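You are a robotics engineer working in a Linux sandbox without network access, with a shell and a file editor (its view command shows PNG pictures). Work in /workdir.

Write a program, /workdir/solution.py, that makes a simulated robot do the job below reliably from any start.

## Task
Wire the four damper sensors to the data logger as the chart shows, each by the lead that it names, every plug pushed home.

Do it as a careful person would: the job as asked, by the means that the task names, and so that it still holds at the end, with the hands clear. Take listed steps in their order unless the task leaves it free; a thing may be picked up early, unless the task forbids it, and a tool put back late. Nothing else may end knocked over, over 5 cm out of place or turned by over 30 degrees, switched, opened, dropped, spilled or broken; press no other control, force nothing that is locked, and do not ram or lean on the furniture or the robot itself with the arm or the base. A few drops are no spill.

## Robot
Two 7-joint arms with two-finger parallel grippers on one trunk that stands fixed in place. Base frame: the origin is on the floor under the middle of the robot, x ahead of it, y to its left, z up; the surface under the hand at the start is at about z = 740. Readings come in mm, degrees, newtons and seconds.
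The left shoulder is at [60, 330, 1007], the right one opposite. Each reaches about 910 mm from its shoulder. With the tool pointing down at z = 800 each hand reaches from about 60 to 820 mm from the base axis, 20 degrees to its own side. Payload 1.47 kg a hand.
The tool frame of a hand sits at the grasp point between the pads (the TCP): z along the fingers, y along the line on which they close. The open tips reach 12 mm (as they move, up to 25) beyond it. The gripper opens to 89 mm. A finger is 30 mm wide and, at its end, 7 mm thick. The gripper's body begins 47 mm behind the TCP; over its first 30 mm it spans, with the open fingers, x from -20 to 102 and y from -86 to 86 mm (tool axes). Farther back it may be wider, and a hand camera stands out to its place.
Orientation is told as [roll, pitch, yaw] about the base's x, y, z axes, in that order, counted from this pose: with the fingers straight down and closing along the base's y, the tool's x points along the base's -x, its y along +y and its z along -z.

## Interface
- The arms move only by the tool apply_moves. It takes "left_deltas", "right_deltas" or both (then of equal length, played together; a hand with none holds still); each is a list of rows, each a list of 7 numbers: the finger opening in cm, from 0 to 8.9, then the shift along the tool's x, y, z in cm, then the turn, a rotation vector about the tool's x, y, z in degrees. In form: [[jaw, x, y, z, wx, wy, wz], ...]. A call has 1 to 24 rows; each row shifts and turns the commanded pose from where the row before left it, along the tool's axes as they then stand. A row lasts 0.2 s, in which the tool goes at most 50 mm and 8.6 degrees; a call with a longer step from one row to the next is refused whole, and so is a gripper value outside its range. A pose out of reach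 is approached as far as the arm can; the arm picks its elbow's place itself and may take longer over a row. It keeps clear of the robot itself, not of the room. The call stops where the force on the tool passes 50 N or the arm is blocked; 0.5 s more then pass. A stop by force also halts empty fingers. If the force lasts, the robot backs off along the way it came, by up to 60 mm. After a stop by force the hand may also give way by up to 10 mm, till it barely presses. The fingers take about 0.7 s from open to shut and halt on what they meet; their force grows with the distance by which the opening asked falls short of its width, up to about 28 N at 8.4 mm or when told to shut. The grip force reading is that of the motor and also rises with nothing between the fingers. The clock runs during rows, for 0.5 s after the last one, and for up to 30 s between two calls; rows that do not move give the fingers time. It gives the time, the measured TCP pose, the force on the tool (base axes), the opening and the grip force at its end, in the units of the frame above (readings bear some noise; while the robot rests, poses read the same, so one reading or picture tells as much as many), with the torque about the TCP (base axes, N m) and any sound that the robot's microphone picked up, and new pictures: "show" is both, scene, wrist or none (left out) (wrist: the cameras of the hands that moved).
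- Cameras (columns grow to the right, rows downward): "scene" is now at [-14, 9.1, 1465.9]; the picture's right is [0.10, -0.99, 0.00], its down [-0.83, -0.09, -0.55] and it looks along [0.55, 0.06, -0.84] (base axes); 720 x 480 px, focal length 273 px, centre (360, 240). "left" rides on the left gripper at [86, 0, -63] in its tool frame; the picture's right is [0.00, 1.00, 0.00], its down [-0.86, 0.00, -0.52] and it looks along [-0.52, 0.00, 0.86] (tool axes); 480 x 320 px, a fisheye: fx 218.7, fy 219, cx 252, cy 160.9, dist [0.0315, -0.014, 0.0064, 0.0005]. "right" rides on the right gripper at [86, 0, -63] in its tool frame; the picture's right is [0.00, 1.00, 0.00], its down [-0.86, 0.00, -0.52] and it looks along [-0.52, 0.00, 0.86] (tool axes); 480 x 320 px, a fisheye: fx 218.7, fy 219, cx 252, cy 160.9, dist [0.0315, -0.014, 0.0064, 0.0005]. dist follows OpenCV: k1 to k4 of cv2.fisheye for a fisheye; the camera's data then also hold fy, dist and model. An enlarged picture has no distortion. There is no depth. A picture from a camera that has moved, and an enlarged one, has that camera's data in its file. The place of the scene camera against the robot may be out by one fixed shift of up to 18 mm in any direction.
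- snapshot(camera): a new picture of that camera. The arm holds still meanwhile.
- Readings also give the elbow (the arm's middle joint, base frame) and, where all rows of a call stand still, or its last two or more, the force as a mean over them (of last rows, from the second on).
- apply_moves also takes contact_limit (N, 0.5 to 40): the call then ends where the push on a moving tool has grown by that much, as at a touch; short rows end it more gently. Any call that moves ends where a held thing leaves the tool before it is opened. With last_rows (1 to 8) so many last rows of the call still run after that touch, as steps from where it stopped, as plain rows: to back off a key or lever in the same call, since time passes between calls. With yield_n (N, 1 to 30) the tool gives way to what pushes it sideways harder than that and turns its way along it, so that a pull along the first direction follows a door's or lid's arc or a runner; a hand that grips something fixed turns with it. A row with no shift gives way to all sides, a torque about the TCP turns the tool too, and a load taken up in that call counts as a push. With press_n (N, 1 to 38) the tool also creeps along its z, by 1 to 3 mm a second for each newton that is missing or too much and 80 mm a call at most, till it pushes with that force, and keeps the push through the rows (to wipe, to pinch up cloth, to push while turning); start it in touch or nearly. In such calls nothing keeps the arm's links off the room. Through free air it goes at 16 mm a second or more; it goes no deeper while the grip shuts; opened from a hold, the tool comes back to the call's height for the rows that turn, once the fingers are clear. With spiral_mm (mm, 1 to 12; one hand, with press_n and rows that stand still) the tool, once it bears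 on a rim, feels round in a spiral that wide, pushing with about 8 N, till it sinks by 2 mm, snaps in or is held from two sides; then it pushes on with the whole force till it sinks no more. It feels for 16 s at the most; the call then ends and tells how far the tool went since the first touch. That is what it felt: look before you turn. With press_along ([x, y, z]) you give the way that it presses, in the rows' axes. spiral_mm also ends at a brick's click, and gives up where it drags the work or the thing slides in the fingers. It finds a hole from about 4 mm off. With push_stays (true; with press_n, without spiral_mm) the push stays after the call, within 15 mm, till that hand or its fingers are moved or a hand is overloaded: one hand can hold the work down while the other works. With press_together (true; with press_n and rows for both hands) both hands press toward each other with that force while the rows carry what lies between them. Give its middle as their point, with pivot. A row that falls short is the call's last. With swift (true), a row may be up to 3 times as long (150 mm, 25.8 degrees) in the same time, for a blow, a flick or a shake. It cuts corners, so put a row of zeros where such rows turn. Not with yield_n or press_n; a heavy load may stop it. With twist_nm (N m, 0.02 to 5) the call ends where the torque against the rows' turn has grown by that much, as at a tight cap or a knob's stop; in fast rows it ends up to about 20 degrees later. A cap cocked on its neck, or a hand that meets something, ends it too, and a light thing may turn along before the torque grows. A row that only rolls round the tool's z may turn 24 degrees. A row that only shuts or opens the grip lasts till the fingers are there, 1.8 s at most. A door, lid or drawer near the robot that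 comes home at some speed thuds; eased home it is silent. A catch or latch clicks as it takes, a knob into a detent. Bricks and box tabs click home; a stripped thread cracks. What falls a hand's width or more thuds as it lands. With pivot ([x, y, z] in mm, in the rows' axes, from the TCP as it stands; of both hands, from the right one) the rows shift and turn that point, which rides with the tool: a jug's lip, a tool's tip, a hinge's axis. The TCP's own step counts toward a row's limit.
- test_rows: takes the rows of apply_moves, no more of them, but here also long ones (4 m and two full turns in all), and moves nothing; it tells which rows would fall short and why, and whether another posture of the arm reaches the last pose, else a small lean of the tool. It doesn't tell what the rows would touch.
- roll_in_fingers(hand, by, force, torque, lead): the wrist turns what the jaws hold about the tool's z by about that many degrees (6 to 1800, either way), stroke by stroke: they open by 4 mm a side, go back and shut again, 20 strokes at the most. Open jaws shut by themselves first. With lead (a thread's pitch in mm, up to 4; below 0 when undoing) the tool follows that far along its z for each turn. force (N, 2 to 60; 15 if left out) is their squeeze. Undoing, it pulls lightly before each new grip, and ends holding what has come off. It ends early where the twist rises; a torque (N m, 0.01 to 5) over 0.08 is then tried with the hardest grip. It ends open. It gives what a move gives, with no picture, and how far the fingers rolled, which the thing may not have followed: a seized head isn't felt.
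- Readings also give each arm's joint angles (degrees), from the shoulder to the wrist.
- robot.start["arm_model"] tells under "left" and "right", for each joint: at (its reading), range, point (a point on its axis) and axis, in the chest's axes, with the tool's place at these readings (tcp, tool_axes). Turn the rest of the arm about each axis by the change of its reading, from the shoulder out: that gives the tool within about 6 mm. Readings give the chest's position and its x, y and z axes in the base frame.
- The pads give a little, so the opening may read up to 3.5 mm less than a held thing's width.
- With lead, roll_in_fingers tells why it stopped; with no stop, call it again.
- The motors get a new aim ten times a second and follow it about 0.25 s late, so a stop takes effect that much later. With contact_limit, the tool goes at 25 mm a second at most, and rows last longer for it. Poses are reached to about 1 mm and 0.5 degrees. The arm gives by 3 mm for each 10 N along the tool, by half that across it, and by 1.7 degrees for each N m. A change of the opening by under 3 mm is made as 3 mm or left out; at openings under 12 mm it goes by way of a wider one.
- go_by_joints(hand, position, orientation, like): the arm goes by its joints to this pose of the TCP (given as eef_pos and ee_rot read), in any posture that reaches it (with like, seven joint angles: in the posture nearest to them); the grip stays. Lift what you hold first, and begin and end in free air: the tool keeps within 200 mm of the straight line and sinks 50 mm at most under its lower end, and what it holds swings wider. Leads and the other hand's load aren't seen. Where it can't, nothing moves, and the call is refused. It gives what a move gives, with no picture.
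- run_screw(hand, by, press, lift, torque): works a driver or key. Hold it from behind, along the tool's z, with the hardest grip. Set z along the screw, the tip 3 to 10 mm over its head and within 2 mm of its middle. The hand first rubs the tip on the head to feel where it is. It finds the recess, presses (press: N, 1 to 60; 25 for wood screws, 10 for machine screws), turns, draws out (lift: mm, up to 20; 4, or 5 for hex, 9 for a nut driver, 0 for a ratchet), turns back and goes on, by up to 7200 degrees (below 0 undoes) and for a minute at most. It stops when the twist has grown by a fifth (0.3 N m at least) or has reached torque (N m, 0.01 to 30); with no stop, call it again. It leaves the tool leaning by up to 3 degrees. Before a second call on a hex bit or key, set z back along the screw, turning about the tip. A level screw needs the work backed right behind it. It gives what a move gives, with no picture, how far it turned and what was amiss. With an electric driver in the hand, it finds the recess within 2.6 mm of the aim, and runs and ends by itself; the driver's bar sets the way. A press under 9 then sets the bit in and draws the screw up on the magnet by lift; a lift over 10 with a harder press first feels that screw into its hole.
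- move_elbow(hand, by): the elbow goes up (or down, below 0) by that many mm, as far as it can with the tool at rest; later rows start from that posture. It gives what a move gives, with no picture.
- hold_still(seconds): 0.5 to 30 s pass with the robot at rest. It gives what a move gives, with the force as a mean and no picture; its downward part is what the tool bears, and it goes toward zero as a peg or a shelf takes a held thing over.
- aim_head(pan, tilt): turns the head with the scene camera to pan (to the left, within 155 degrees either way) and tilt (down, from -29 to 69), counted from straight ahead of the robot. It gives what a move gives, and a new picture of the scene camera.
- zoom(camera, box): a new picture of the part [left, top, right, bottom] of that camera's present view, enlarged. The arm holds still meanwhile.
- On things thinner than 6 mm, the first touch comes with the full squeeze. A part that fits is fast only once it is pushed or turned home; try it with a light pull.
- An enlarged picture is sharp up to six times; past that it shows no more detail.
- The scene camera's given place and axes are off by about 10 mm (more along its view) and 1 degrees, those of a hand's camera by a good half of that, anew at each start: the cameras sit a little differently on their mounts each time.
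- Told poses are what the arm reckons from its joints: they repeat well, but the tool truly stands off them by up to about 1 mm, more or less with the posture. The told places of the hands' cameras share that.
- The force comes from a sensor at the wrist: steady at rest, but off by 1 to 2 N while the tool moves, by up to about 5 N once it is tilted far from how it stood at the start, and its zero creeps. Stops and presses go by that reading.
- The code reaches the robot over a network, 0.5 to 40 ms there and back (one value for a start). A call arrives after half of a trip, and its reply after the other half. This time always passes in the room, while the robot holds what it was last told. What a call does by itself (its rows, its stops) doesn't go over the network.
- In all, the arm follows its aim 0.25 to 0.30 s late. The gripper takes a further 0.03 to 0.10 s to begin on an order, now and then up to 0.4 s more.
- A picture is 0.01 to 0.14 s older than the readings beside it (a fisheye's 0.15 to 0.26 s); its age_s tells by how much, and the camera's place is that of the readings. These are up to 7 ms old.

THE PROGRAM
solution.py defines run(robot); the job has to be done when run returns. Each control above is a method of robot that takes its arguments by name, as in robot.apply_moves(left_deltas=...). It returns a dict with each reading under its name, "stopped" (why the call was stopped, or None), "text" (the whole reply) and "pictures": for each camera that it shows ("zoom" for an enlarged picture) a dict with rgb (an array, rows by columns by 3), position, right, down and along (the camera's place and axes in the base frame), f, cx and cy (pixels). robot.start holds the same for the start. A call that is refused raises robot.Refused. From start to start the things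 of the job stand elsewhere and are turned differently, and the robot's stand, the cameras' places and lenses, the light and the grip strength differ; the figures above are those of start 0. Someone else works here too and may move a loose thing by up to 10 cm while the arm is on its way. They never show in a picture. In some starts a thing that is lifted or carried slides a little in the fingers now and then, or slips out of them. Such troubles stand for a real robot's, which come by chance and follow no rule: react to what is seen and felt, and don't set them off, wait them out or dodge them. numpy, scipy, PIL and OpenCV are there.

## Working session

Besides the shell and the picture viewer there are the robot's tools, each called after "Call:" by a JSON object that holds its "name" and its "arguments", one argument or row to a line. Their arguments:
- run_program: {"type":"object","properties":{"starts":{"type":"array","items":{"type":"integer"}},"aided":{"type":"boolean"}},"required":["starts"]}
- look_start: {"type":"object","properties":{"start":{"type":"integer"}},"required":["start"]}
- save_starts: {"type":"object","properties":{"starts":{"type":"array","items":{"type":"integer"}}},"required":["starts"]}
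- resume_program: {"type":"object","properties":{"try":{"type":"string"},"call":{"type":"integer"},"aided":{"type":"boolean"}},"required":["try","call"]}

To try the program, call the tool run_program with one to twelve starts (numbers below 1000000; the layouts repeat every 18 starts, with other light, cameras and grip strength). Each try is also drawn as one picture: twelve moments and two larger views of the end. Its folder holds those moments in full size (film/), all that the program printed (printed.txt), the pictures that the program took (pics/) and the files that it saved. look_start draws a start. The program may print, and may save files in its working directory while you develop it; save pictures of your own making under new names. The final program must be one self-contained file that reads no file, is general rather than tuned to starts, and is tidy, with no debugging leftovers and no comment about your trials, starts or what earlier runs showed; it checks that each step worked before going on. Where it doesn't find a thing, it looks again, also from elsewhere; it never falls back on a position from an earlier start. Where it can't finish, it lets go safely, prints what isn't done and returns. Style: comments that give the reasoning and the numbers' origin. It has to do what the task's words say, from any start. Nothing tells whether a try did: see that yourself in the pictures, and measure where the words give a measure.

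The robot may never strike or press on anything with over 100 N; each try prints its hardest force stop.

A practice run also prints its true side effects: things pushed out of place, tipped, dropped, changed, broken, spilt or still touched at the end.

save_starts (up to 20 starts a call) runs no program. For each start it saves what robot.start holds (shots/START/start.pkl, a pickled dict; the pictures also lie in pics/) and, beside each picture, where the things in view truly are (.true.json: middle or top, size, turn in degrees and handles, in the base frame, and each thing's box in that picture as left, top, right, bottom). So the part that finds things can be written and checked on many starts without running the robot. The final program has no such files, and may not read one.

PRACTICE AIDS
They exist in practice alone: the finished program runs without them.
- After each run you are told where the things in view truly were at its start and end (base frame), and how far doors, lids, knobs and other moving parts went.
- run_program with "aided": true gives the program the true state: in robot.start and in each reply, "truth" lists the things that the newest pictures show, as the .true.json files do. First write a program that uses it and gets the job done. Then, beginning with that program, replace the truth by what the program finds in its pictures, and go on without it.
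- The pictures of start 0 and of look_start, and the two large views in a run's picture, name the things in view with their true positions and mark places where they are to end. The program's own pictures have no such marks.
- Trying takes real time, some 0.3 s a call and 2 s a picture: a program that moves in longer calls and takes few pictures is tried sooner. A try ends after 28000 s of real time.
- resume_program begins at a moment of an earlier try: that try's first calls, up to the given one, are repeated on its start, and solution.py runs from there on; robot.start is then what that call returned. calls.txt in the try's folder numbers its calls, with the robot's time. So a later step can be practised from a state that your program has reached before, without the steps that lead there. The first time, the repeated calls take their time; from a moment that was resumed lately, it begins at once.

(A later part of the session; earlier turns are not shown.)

Call:
{"name": "run_program", "arguments": {
  "starts": [102,103,104,105,106,107,108,109,110,111,112,113]
}}

```text
start 102: the program ran to its end; ended at 491 s after 341 calls; force stops 0; side effects: none; picture: runs/040_start102/film.png
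truly, at the start (base frame, mm): yellow lead middle [540.0, 91.0, 744.0]; yellow plug middle [531.0, 360.0, 747.0], turned -118.0 degrees; yellow plug middle [546.0, -178.0, 747.0], turned -63.0 degrees; blue lead middle [376.0, 122.0, 744.0]; blue plug middle [394.0, 382.0, 747.0], turned -96.0 degrees; blue plug middle [362.0, -140.0, 747.0], turned -108.0 degrees; green lead middle [516.0, -18.0, 743.0]; green plug middle [465.0, 246.0, 747.0], turned -86.0 degrees; green plug middle [531.0, -287.0, 747.0], turned -75.0 degrees; red lead middle [391.0, 82.0, 743.0]; red plug middle [348.0, 345.0, 747.0], turned -77.0 degrees; red plug middle [429.0, -184.0, 747.0], turned -87.0 degrees; wiring chart middle [811.0, 83.0, 923.0], turned -95.0 degrees
truly, at the end (base frame, mm): yellow lead middle [437.0, 149.0, 760.0]; yellow plug middle [543.0, 330.0, 785.0], turned -90.0 degrees; yellow plug middle [543.0, 31.0, 785.0], turned -103.0 degrees; blue lead middle [425.0, 66.0, 761.0]; blue plug middle [543.0, 230.0, 785.0], turned -15.0 degrees; blue plug middle [543.0, -93.0, 785.0], turned 118.0 degrees; green lead middle [428.0, -62.0, 758.0]; green plug middle [543.0, 93.0, 785.0], turned 20.0 degrees; green plug middle [543.0, -230.0, 785.0], turned 143.0 degrees; red lead middle [443.0, -137.0, 766.0]; red plug middle [543.0, -31.0, 785.0], turned 51.0 degrees; red plug middle [543.0, -330.0, 785.0], turned -109.0 degrees
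yellow lead: sockets 1 (sensor) and 4 (logger), counted from the left
blue lead: sockets 2 (sensor) and 6 (logger), counted from the left
green lead: sockets 7 (sensor) and 3 (logger), counted from the left
red lead: sockets 8 (sensor) and 5 (logger), counted from the left
all four leads are plugged in and pushed home

start 103: the program ran to its end; ended at 467 s after 321 calls; force stops 0; side effects: none; picture: runs/040_start103/film.png
truly, at the start (base frame, mm): yellow lead middle [374.0, -135.0, 743.0]; yellow plug middle [371.0, 135.0, 747.0], turned -99.0 degrees; yellow plug middle [378.0, -404.0, 747.0], turned -82.0 degrees; blue lead middle [296.0, 47.0, 743.0]; blue plug middle [347.0, 312.0, 747.0], turned -97.0 degrees; blue plug middle [245.0, -218.0, 747.0], turned -107.0 degrees; green lead middle [395.0, -54.0, 744.0]; green plug middle [418.0, 213.0, 748.0], turned -102.0 degrees; green plug middle [393.0, -323.0, 747.0], turned -84.0 degrees; red lead middle [402.0, 123.0, 743.0]; red plug middle [380.0, 392.0, 747.0], turned -69.0 degrees; red plug middle [422.0, -146.0, 747.0], turned -84.0 degrees; wiring chart middle [730.0, -88.0, 923.0], turned -81.0 degrees
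truly, at the end (base frame, mm): yellow lead middle [331.0, 158.0, 763.0]; yellow plug middle [443.0, 330.0, 785.0], turned 107.0 degrees; yellow plug middle [443.0, 31.0, 785.0], turned 175.0 degrees; blue lead middle [339.0, 73.0, 767.0]; blue plug middle [443.0, 230.0, 785.0], turned 43.0 degrees; blue plug middle [443.0, -93.0, 785.0], turned 177.0 degrees; green lead middle [328.0, -65.0, 762.0]; green plug middle [443.0, 93.0, 785.0], turned 84.0 degrees; green plug middle [443.0, -230.0, 785.0], turned -172.0 degrees; red lead middle [334.0, -153.0, 765.0]; red plug middle [443.0, -31.0, 785.0], turned 53.0 degrees; red plug middle [443.0, -330.0, 785.0], turned 90.0 degrees
yellow lead: sockets 1 (sensor) and 4 (logger), counted from the left
blue lead: sockets 2 (sensor) and 6 (logger), counted from the left
green lead: sockets 7 (sensor) and 3 (logger), counted from the left
red lead: sockets 8 (sensor) and 5 (logger), counted from the left
all four leads are plugged in and pushed home

start 104: the program ran to its end; ended at 478 s after 340 calls; force stops 0; side effects: none; picture: runs/040_start104/film.png
truly, at the start (base frame, mm): yellow lead middle [529.0, 90.0, 744.0]; yellow plug middle [523.0, 358.0, 747.0], turned -115.0 degrees; yellow plug middle [532.0, -176.0, 747.0], turned -148.0 degrees; blue lead middle [422.0, 89.0, 743.0]; blue plug middle [465.0, 356.0, 747.0], turned -94.0 degrees; blue plug middle [380.0, -177.0, 747.0], turned -107.0 degrees; green lead middle [518.0, -74.0, 745.0]; green plug middle [545.0, 193.0, 748.0], turned -95.0 degrees; green plug middle [496.0, -342.0, 747.0], turned -45.0 degrees; red lead middle [420.0, -124.0, 743.0]; red plug middle [418.0, 146.0, 748.0], turned -87.0 degrees;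 red plug middle [420.0, -393.0, 747.0], turned -89.0 degrees; wiring chart middle [861.0, 67.0, 923.0], turned -89.0 degrees
truly, at the end (base frame, mm): yellow lead middle [453.0, 133.0, 761.0]; yellow plug middle [543.0, 330.0, 785.0], turned -51.0 degrees; yellow plug middle [543.0, 31.0, 785.0], turned 90.0 degrees; blue lead middle [425.0, 69.0, 760.0]; blue plug middle [543.0, 230.0, 785.0], turned -13.0 degrees; blue plug middle [543.0, -93.0, 785.0], turned 172.0 degrees; green lead middle [441.0, -57.0, 758.0]; green plug middle [542.0, 94.0, 785.0], turned -9.0 degrees; green plug middle [543.0, -230.0, 785.0], turned 106.0 degrees; red lead middle [434.0, -150.0, 758.0]; red plug middle [543.0, -31.0, 785.0], turned 63.0 degrees; red plug middle [543.0, -330.0, 785.0], turned -22.0 degrees
yellow lead: sockets 1 (sensor) and 4 (logger), counted from the left
blue lead: sockets 2 (sensor) and 6 (logger), counted from the left
green lead: sockets 7 (sensor) and 3 (logger), counted from the left
red lead: sockets 8 (sensor) and 5 (logger), counted from the left
all four leads are plugged in and pushed home

start 105: the program ran to its end; ended at 479 s after 353 calls; force stops 0; side effects: none; picture: runs/040_start105/film.png
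truly, at the start (base frame, mm): yellow lead middle [376.0, 62.0, 746.0]; yellow plug middle [396.0, 325.0, 747.0], turned -102.0 degrees; yellow plug middle [432.0, -178.0, 748.0], turned -48.0 degrees; blue lead middle [349.0, -148.0, 743.0]; blue plug middle [369.0, 121.0, 747.0], turned 86.0 degrees; blue plug middle [329.0, -417.0, 747.0], turned -91.0 degrees; green lead middle [386.0, -108.0, 745.0]; green plug middle [407.0, 145.0, 748.0], turned -119.0 degrees; green plug middle [438.0, -369.0, 747.0], turned -26.0 degrees; red lead middle [315.0, -60.0, 743.0]; red plug middle [331.0, 209.0, 747.0], turned -89.0 degrees; red plug middle [299.0, -329.0, 747.0], turned -94.0 degrees
truly, at the end (base frame, mm): yellow lead middle [327.0, 131.0, 761.0]; yellow plug middle [443.0, 280.0, 785.0], turned 72.0 degrees; yellow plug middle [443.0, -18.0, 785.0], turned 173.0 degrees; blue lead middle [326.0, 14.0, 760.0]; blue plug middle [442.0, 180.0, 785.0], turned -137.0 degrees; blue plug middle [443.0, -143.0, 785.0], turned -127.0 degrees; green lead middle [328.0, -115.0, 759.0]; green plug middle [443.0, 43.0, 785.0], turned -79.0 degrees; green plug middle [443.0, -280.0, 785.0], turned 96.0 degrees; red lead middle [321.0, -232.0, 759.0]; red plug middle [443.0, -81.0, 785.0], turned 19.0 degrees; red plug middle [443.0, -380.0, 786.0], turned -3.0 degrees
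yellow lead: sockets 1 (sensor) and 4 (logger), counted from the left
blue lead: sockets 2 (sensor) and 6 (logger), counted from the left
green lead: sockets 7 (sensor) and 3 (logger), counted from the left
red lead: sockets 8 (sensor) and 5 (logger), counted from the left
all four leads are plugged in and pushed home

start 106: the program ran to its end; ended at 492 s after 349 calls; force stops 0; side effects: none; picture: runs/040_start106/film.png
truly, at the start (base frame, mm): yellow lead middle [394.0, -223.0, 744.0]; yellow plug middle [334.0, 40.0, 748.0], turned -74.0 degrees; yellow plug middle [435.0, -489.0, 747.0], turned -18.0 degrees; blue lead middle [366.0, -92.0, 743.0]; blue plug middle [358.0, 178.0, 747.0], turned -39.0 degrees; blue plug middle [367.0, -362.0, 747.0], turned -120.0 degrees; green lead middle [394.0, 0.0, 743.0]; green plug middle [359.0, 267.0, 747.0], turned -89.0 degrees; green plug middle [428.0, -267.0, 747.0], turned -72.0 degrees; red lead middle [281.0, -158.0, 743.0]; red plug middle [293.0, 111.0, 747.0], turned -89.0 degrees; red plug middle [269.0, -428.0, 747.0], turned -93.0 degrees; wiring chart middle [750.0, -112.0, 923.0], turned -91.0 degrees
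truly, at the end (base frame, mm): yellow lead middle [327.0, 61.0, 760.0]; yellow plug middle [443.0, 230.0, 785.0], turned -90.0 degrees; yellow plug middle [443.0, -69.0, 785.0], turned 143.0 degrees; blue lead middle [326.0, -44.0, 763.0]; blue plug middle [443.0, 130.0, 785.0], turned -90.0 degrees; blue plug middle [443.0, -193.0, 785.0], turned -166.0 degrees; green lead middle [328.0, -166.0, 758.0]; green plug middle [443.0, -7.0, 785.0], turned 16.0 degrees; green plug middle [443.0, -330.0, 785.0], turned 169.0 degrees; red lead middle [320.0, -277.0, 763.0]; red plug middle [443.0, -131.0, 785.0], turned 47.0 degrees; red plug middle [443.0, -430.0, 785.0], turned 21.0 degrees
yellow lead: sockets 1 (sensor) and 4 (logger), counted from the left
blue lead: sockets 2 (sensor) and 6 (logger), counted from the left
green lead: sockets 7 (sensor) and 3 (logger), counted from the left
red lead: sockets 8 (sensor) and 5 (logger), counted from the left
trying again: the left hand was stopped: stopped in row 3 (left hand): the held thing left the tool; the commanded pose is now the measured one
trying again: something lies in the way of the yellow plug
all four leads are plugged in and pushed home

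start 107: the program ran to its end; ended at 436 s after 308 calls; force stops 0; side effects: none; picture: runs/040_start107/film.png
truly, at the start (base frame, mm): yellow lead middle [504.0, -93.0, 743.0]; yellow plug middle [511.0, 177.0, 747.0], turned -101.0 degrees; yellow plug middle [498.0, -362.0, 747.0], turned -85.0 degrees; blue lead middle [401.0, -36.0, 743.0]; blue plug middle [389.0, 234.0, 747.0], turned -84.0 degrees; blue plug middle [412.0, -305.0, 747.0], turned -94.0 degrees; green lead middle [561.0, -41.0, 743.0]; green plug middle [585.0, 228.0, 747.0], turned -105.0 degrees; green plug middle [537.0, -310.0, 747.0], turned -84.0 degrees; red lead middle [461.0, 26.0, 743.0]; red plug middle [459.0, 295.0, 747.0], turned -86.0 degrees; red plug middle [464.0, -244.0, 747.0], turned -90.0 degrees
truly, at the end (base frame, mm): yellow lead middle [474.0, 120.0, 758.0]; yellow plug middle [593.0, 280.0, 785.0], turned 177.0 degrees; yellow plug middle [593.0, -19.0, 785.0], turned -142.0 degrees; blue lead middle [474.0, 22.0, 763.0]; blue plug middle [593.0, 180.0, 785.0], turned 169.0 degrees; blue plug middle [593.0, -143.0, 785.0], turned -155.0 degrees; green lead middle [477.0, -117.0, 758.0]; green plug middle [593.0, 43.0, 785.0], turned 86.0 degrees; green plug middle [593.0, -280.0, 785.0], turned 95.0 degrees; red lead middle [471.0, -217.0, 759.0]; red plug middle [593.0, -81.0, 785.0], turned 14.0 degrees; red plug middle [593.0, -380.0, 785.0], turned -127.0 degrees
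yellow lead: sockets 1 (sensor) and 4 (logger), counted from the left
blue lead: sockets 2 (sensor) and 6 (logger), counted from the left
green lead: sockets 7 (sensor) and 3 (logger), counted from the left
red lead: sockets 8 (sensor) and 5 (logger), counted from the left
all four leads are plugged in and pushed home

start 108: the program ran to its end; ended at 480 s after 331 calls; force stops 0; side effects: none; picture: runs/040_start108/film.png
truly, at the start (base frame, mm): yellow lead middle [405.0, 35.0, 744.0]; yellow plug middle [399.0, 301.0, 747.0], turned -97.0 degrees; yellow plug middle [416.0, -233.0, 747.0], turned -73.0 degrees; blue lead middle [406.0, -58.0, 761.0]; blue plug middle [531.0, 151.0, 839.0], turned 43.0 degrees; blue plug middle [356.0, -314.0, 747.0], turned -118.0 degrees; green lead middle [443.0, 131.0, 744.0]; green plug middle [403.0, 398.0, 747.0], turned -95.0 degrees; green plug middle [482.0, -135.0, 747.0], turned -66.0 degrees; red lead middle [387.0, 103.0, 743.0]; red plug middle [443.0, 365.0, 747.0], turned -97.0 degrees; red plug middle [336.0, -158.0, 747.0], turned -100.0 degrees; wiring chart middle [783.0, -9.0, 923.0], turned -84.0 degrees
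truly, at the end (base frame, mm): yellow lead middle [407.0, 177.0, 765.0]; yellow plug middle [493.0, 380.0, 785.0], turned -89.0 degrees; yellow plug middle [493.0, 81.0, 785.0], turned -108.0 degrees; blue lead middle [401.0, 86.0, 763.0]; blue plug middle [493.0, 280.0, 785.0], turned -90.0 degrees; blue plug middle [493.0, -43.0, 785.0], turned -30.0 degrees; green lead middle [397.0, 17.0, 763.0]; green plug middle [493.0, 143.0, 785.0], turned -54.0 degrees; green plug middle [493.0, -180.0, 785.0], turned -90.0 degrees; red lead middle [400.0, -81.0, 765.0]; red plug middle [493.0, 19.0, 785.0], turned 106.0 degrees; red plug middle [493.0, -279.0, 785.0], turned 169.0 degrees
yellow lead: sockets 1 (sensor) and 4 (logger), counted from the left
blue lead: sockets 2 (sensor) and 6 (logger), counted from the left
green lead: sockets 7 (sensor) and 3 (logger), counted from the left
red lead: sockets 8 (sensor) and 5 (logger), counted from the left
all four leads are plugged in and pushed home

start 109: the program ran to its end; ended at 452 s after 332 calls; force stops 0; side effects: none; picture: runs/040_start109/film.png
truly, at the start (base frame, mm): yellow lead middle [454.0, -79.0, 743.0]; yellow plug middle [469.0, 190.0, 748.0], turned -96.0 degrees; yellow plug middle [446.0, -350.0, 747.0], turned -21.0 degrees; blue lead middle [483.0, 70.0, 744.0]; blue plug middle [415.0, 331.0, 747.0], turned -50.0 degrees; blue plug middle [537.0, -191.0, 747.0], turned -98.0 degrees; green lead middle [503.0, -117.0, 743.0]; green plug middle [527.0, 149.0, 747.0], turned -97.0 degrees; green plug middle [483.0, -384.0, 747.0], turned -87.0 degrees; red lead middle [397.0, -87.0, 743.0]; red plug middle [403.0, 182.0, 747.0], turned -87.0 degrees;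 red plug middle [391.0, -357.0, 747.0], turned -92.0 degrees
truly, at the end (base frame, mm): yellow lead middle [425.0, 118.0, 759.0]; yellow plug middle [542.0, 280.0, 785.0], turned -112.0 degrees; yellow plug middle [543.0, -19.0, 785.0], turned -179.0 degrees; blue lead middle [425.0, 21.0, 761.0]; blue plug middle [543.0, 180.0, 785.0], turned -31.0 degrees; blue plug middle [543.0, -143.0, 785.0], turned 69.0 degrees; green lead middle [428.0, -119.0, 758.0]; green plug middle [543.0, 43.0, 785.0], turned 68.0 degrees; green plug middle [543.0, -280.0, 785.0], turned 133.0 degrees; red lead middle [421.0, -229.0, 759.0]; red plug middle [543.0, -81.0, 785.0], turned 49.0 degrees; red plug middle [543.0, -380.0, 785.0], turned 172.0 degrees
yellow lead: sockets 1 (sensor) and 4 (logger), counted from the left
blue lead: sockets 2 (sensor) and 6 (logger), counted from the left
green lead: sockets 7 (sensor) and 3 (logger), counted from the left
red lead: sockets 8 (sensor) and 5 (logger), counted from the left
all four leads are plugged in and pushed home

start 110: the program ran to its end; ended at 482 s after 341 calls; force stops 0; side effects: none; picture: runs/040_start110/film.png
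truly, at the start (base frame, mm): yellow lead middle [436.0, 12.0, 744.0]; yellow plug middle [396.0, 272.0, 747.0], turned -55.0 degrees; yellow plug middle [491.0, -249.0, 747.0], turned -132.0 degrees; blue lead middle [359.0, 94.0, 743.0]; blue plug middle [340.0, 363.0, 747.0], turned -81.0 degrees; blue plug middle [378.0, -175.0, 747.0], turned -94.0 degrees; green lead middle [427.0, -48.0, 745.0]; green plug middle [458.0, 217.0, 747.0], turned 119.0 degrees; green plug middle [396.0, -314.0, 747.0], turned -73.0 degrees; red lead middle [439.0, 109.0, 746.0]; red plug middle [399.0, 373.0, 747.0], turned -56.0 degrees; red plug middle [427.0, -159.0, 750.0], turned -21.0 degrees; wiring chart middle [787.0, 8.0, 923.0], turned -104.0 degrees
truly, at the end (base frame, mm): yellow lead middle [394.0, 140.0, 759.0]; yellow plug middle [493.0, 330.0, 785.0], turned 30.0 degrees; yellow plug middle [493.0, 31.0, 785.0], turned 163.0 degrees; blue lead middle [375.0, 68.0, 760.0]; blue plug middle [493.0, 230.0, 785.0], turned -19.0 degrees; blue plug middle [493.0, -93.0, 785.0], turned 92.0 degrees; green lead middle [379.0, -63.0, 759.0]; green plug middle [492.0, 93.0, 785.0], turned -6.0 degrees; green plug middle [493.0, -230.0, 785.0], turned -3.0 degrees; red lead middle [402.0, -132.0, 763.0]; red plug middle [493.0, -31.0, 785.0], turned -68.0 degrees; red plug middle [493.0, -329.0, 786.0], turned -91.0 degrees
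yellow lead: sockets 1 (sensor) and 4 (logger), counted from the left
blue lead: sockets 2 (sensor) and 6 (logger), counted from the left
green lead: sockets 7 (sensor) and 3 (logger), counted from the left
red lead: sockets 8 (sensor) and 5 (logger), counted from the left
all four leads are plugged in and pushed home

start 111: the program ran to its end; ended at 456 s after 319 calls; force stops 0; side effects: none; picture: runs/040_start111/film.png
truly, at the start (base frame, mm): yellow lead middle [394.0, -145.0, 743.0]; yellow plug middle [398.0, 125.0, 747.0], turned -100.0 degrees; yellow plug middle [390.0, -415.0, 747.0], turned -84.0 degrees; blue lead middle [293.0, -96.0, 743.0]; blue plug middle [286.0, 174.0, 747.0], turned -85.0 degrees; blue plug middle [298.0, -365.0, 747.0], turned -95.0 degrees; green lead middle [471.0, 66.0, 743.0]; green plug middle [479.0, 336.0, 747.0], turned -101.0 degrees; green plug middle [465.0, -204.0, 747.0], turned -80.0 degrees; red lead middle [365.0, 57.0, 743.0]; red plug middle [375.0, 326.0, 747.0], turned -88.0 degrees; red plug middle [356.0, -213.0, 747.0], turned -93.0 degrees
truly, at the end (base frame, mm): yellow lead middle [396.0, 85.0, 767.0]; yellow plug middle [493.0, 280.0, 785.0], turned -89.0 degrees; yellow plug middle [493.0, -19.0, 785.0], turned -74.0 degrees; blue lead middle [375.0, 16.0, 762.0]; blue plug middle [493.0, 180.0, 785.0], turned -96.0 degrees; blue plug middle [493.0, -143.0, 785.0], turned -178.0 degrees; green lead middle [378.0, -115.0, 757.0]; green plug middle [493.0, 43.0, 785.0], turned 24.0 degrees; green plug middle [493.0, -280.0, 785.0], turned 104.0 degrees; red lead middle [384.0, -197.0, 763.0]; red plug middle [493.0, -81.0, 785.0], turned 7.0 degrees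; red plug middle [493.0, -379.0, 785.0], turned -150.0 degrees
yellow lead: sockets 1 (sensor) and 4 (logger), counted from the left
blue lead: sockets 2 (sensor) and 6 (logger), counted from the left
green lead: sockets 7 (sensor) and 3 (logger), counted from the left
red lead: sockets 8 (sensor) and 5 (logger), counted from the left
all four leads are plugged in and pushed home

start 112: the program ran to its end; ended at 629 s after 425 calls; force stops 0; side effects: none; picture: runs/040_start112/film.png
truly, at the start (base frame, mm): yellow lead middle [533.0, -78.0, 744.0]; yellow plug middle [488.0, 186.0, 747.0], turned -54.0 degrees; yellow plug middle [583.0, -341.0, 747.0], turned -81.0 degrees; blue lead middle [543.0, -83.0, 743.0]; blue plug middle [582.0, 182.0, 748.0], turned -98.0 degrees; blue plug middle [527.0, -350.0, 747.0], turned -93.0 degrees; green lead middle [575.0, 94.0, 743.0]; green plug middle [583.0, 362.0, 747.0], turned -100.0 degrees; green plug middle [560.0, -174.0, 747.0], turned -103.0 degrees; red lead middle [525.0, 13.0, 743.0]; red plug middle [520.0, 277.0, 747.0], turned -80.0 degrees; red plug middle [511.0, -252.0, 747.0], turned -96.0 degrees
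truly, at the end (base frame, mm): yellow lead middle [497.0, 182.0, 770.0]; yellow plug middle [592.0, 380.0, 785.0], turned -89.0 degrees; yellow plug middle [593.0, 81.0, 785.0], turned 110.0 degrees; blue lead middle [508.0, 101.0, 770.0]; blue plug middle [592.0, 279.0, 785.0], turned -88.0 degrees; blue plug middle [593.0, -42.0, 785.0], turned 128.0 degrees; green lead middle [504.0, 11.0, 762.0]; green plug middle [593.0, 143.0, 785.0], turned 31.0 degrees; green plug middle [593.0, -180.0, 785.0], turned 89.0 degrees; red lead middle [518.0, -72.0, 763.0]; red plug middle [593.0, 20.0, 785.0], turned 105.0 degrees; red plug middle [592.0, -278.0, 785.0], turned -93.0 degrees
yellow lead: sockets 1 (sensor) and 4 (logger), counted from the left
blue lead: sockets 2 (sensor) and 6 (logger), counted from the left
green lead: sockets 7 (sensor) and 3 (logger), counted from the left
red lead: sockets 8 (sensor) and 5 (logger), counted from the left
trying again: something lies in the way of the green plug
trying again: something lies in the way of the green plug
all four leads are plugged in and pushed home

start 113: the program ran to its end; ended at 425 s after 308 calls; force stops 0; side effects: none; picture: runs/040_start113/film.png
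truly, at the start (base frame, mm): yellow lead middle [447.0, 25.0, 743.0]; yellow plug middle [460.0, 294.0, 747.0], turned -99.0 degrees; yellow plug middle [400.0, -239.0, 747.0], turned -97.0 degrees; blue lead middle [333.0, -25.0, 743.0]; blue plug middle [329.0, 245.0, 747.0], turned -86.0 degrees; blue plug middle [336.0, -295.0, 747.0], turned -96.0 degrees; green lead middle [489.0, -63.0, 744.0]; green plug middle [476.0, 206.0, 747.0], turned -99.0 degrees; green plug middle [497.0, -332.0, 747.0], turned -145.0 degrees; red lead middle [506.0, -124.0, 743.0]; red plug middle [533.0, 133.0, 747.0], turned -88.0 degrees; red plug middle [442.0, -379.0, 747.0], turned -95.0 degrees
truly, at the end (base frame, mm): yellow lead middle [422.0, 124.0, 758.0]; yellow plug middle [543.0, 280.0, 785.0], turned -40.0 degrees; yellow plug middle [543.0, -19.0, 784.0], turned 180.0 degrees; blue lead middle [425.0, 20.0, 763.0]; blue plug middle [543.0, 180.0, 785.0], turned 162.0 degrees; blue plug middle [543.0, -143.0, 785.0], turned 148.0 degrees; green lead middle [427.0, -120.0, 759.0]; green plug middle [543.0, 43.0, 785.0], turned 34.0 degrees; green plug middle [543.0, -280.0, 785.0], turned 93.0 degrees; red lead middle [425.0, -219.0, 759.0]; red plug middle [543.0, -81.0, 785.0], turned 86.0 degrees; red plug middle [543.0, -380.0, 785.0], turned 90.0 degrees
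yellow lead: sockets 1 (sensor) and 4 (logger), counted from the left
blue lead: sockets 2 (sensor) and 6 (logger), counted from the left
green lead: sockets 7 (sensor) and 3 (logger), counted from the left
red lead: sockets 8 (sensor) and 5 (logger), counted from the left
all four leads are plugged in and pushed home
```

```bash
cd /workdir && md5sum solution.py final.py runs/040_start106/solution.py && grep -c -E 'DBG|open\(|truth' solution.py; diff runs/034_start90/solution.py solution.py; for d in runs/034_start* runs/040_start*; do echo "$d: $(grep -v 'counted from the left' $d/printed.txt | cut -c1-110 | tr '\n' '|')"; done
```

```text
c6a52598e4671e8ffcb5ed40e1adee80  solution.py
c6a52598e4671e8ffcb5ed40e1adee80  final.py
c6a52598e4671e8ffcb5ed40e1adee80  runs/040_start106/solution.py
0
1082d1081
< 
runs/034_start100: all four leads are plugged in and pushed home|
runs/034_start101: all four leads are plugged in and pushed home|
runs/034_start90: all four leads are plugged in and pushed home|
runs/034_start91: all four leads are plugged in and pushed home|
runs/034_start92: all four leads are plugged in and pushed home|
runs/034_start93: all four leads are plugged in and pushed home|
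runs/034_start94: all four leads are plugged in and pushed home|
runs/034_start95: all four leads are plugged in and pushed home|
runs/034_start96: all four leads are plugged in and pushed home|
runs/034_start97: trying again: the blue plug has shifted too far in the fingers|all four leads are plugged in and pushed home|
runs/034_start98: the red lead is caught; lifting it higher|trying again: the right hand was stopped: stopped in row 1 (right hand): the force on the tool changed by as m|all four leads are plugged in and pushed home|
runs/034_start99: all four leads are plugged in and pushed home|
runs/040_start102: all four leads are plugged in and pushed home|
runs/040_start103: all four leads are plugged in and pushed home|
runs/040_start104: all four leads are plugged in and pushed home|
runs/040_start105: all four leads are plugged in and pushed home|
runs/040_start106: trying again: the left hand was stopped: stopped in row 3 (left hand): the held thing left the tool; the comma|trying again: something lies in the way of the yellow plug|all four leads are plugged in and pushed home|
runs/040_start107: all four leads are plugged in and pushed home|
runs/040_start108: all four leads are plugged in and pushed home|
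runs/040_start109: all four leads are plugged in and pushed home|
runs/040_start110: all four leads are plugged in and pushed home|
runs/040_start111: all four leads are plugged in and pushed home|
runs/040_start112: trying again: something lies in the way of the green plug|trying again: something lies in the way of the green plug|all four leads are plugged in and pushed home|
runs/040_start113: all four leads are plugged in and pushed home|
```

View /workdir/runs/040_start106/film.png

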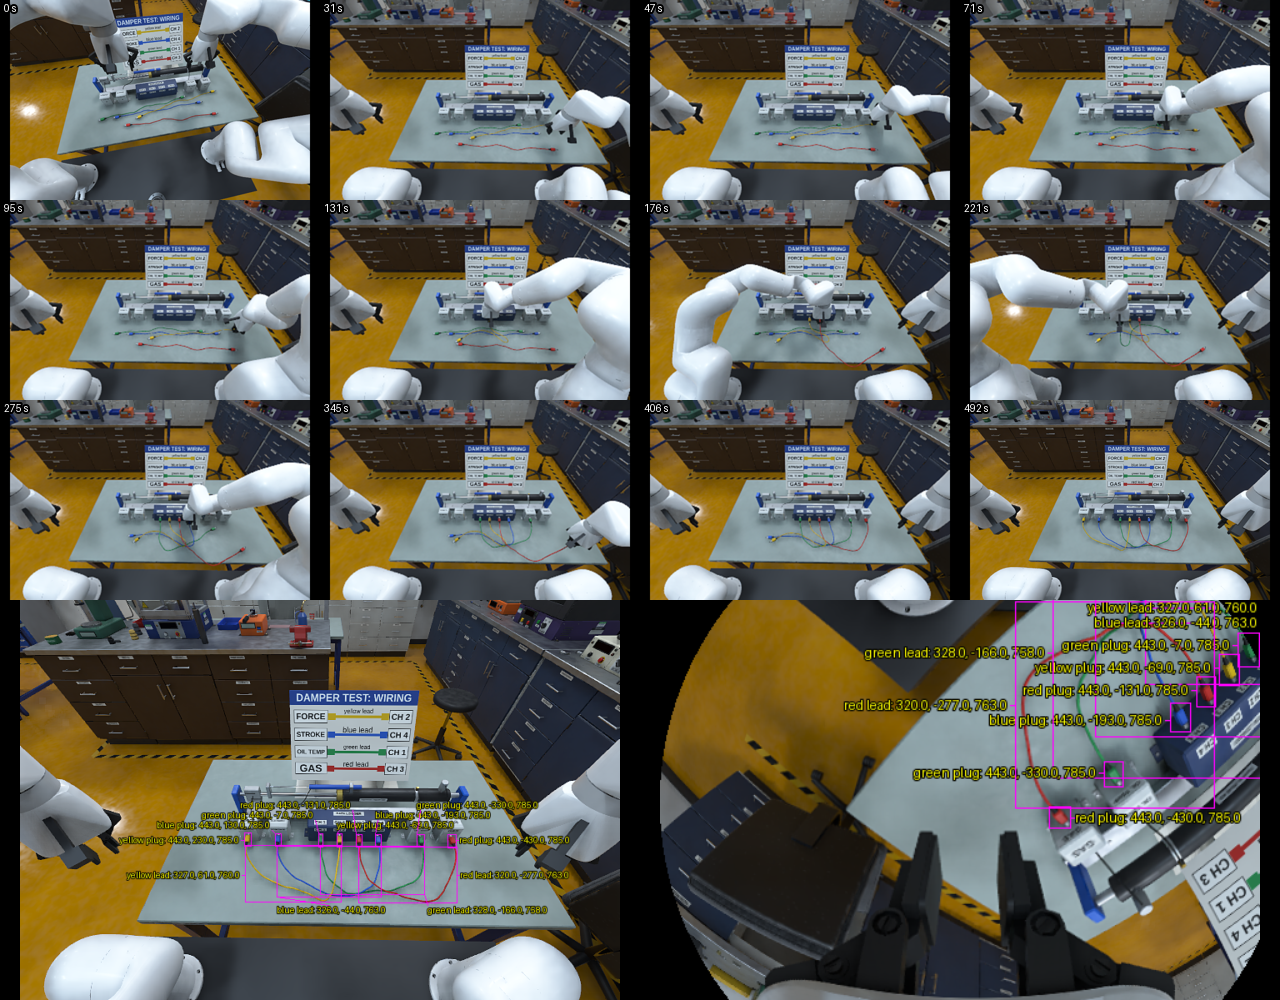

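View /workdir/runs/040_start112/film.png

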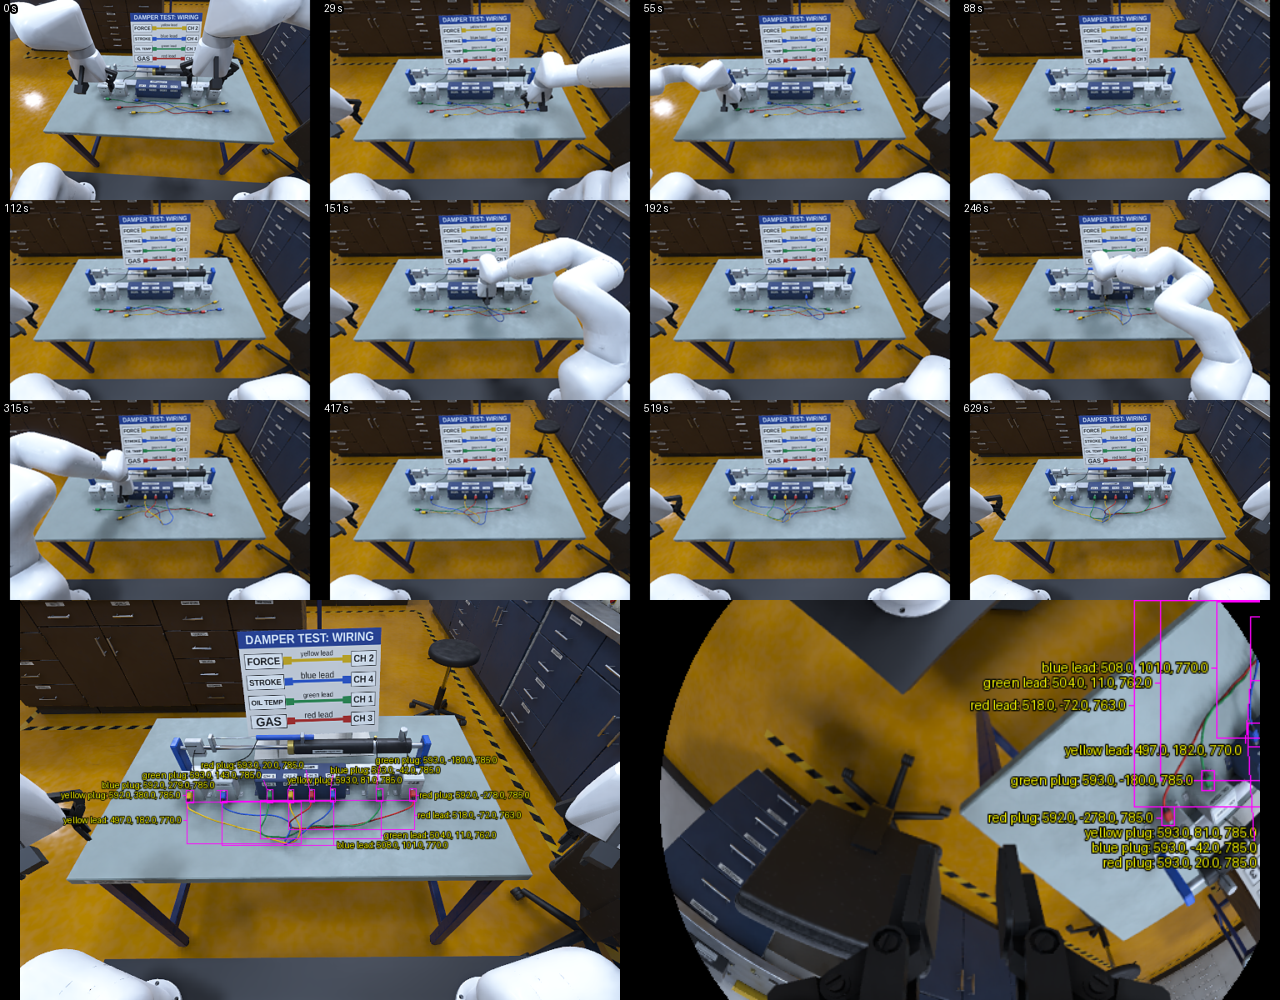

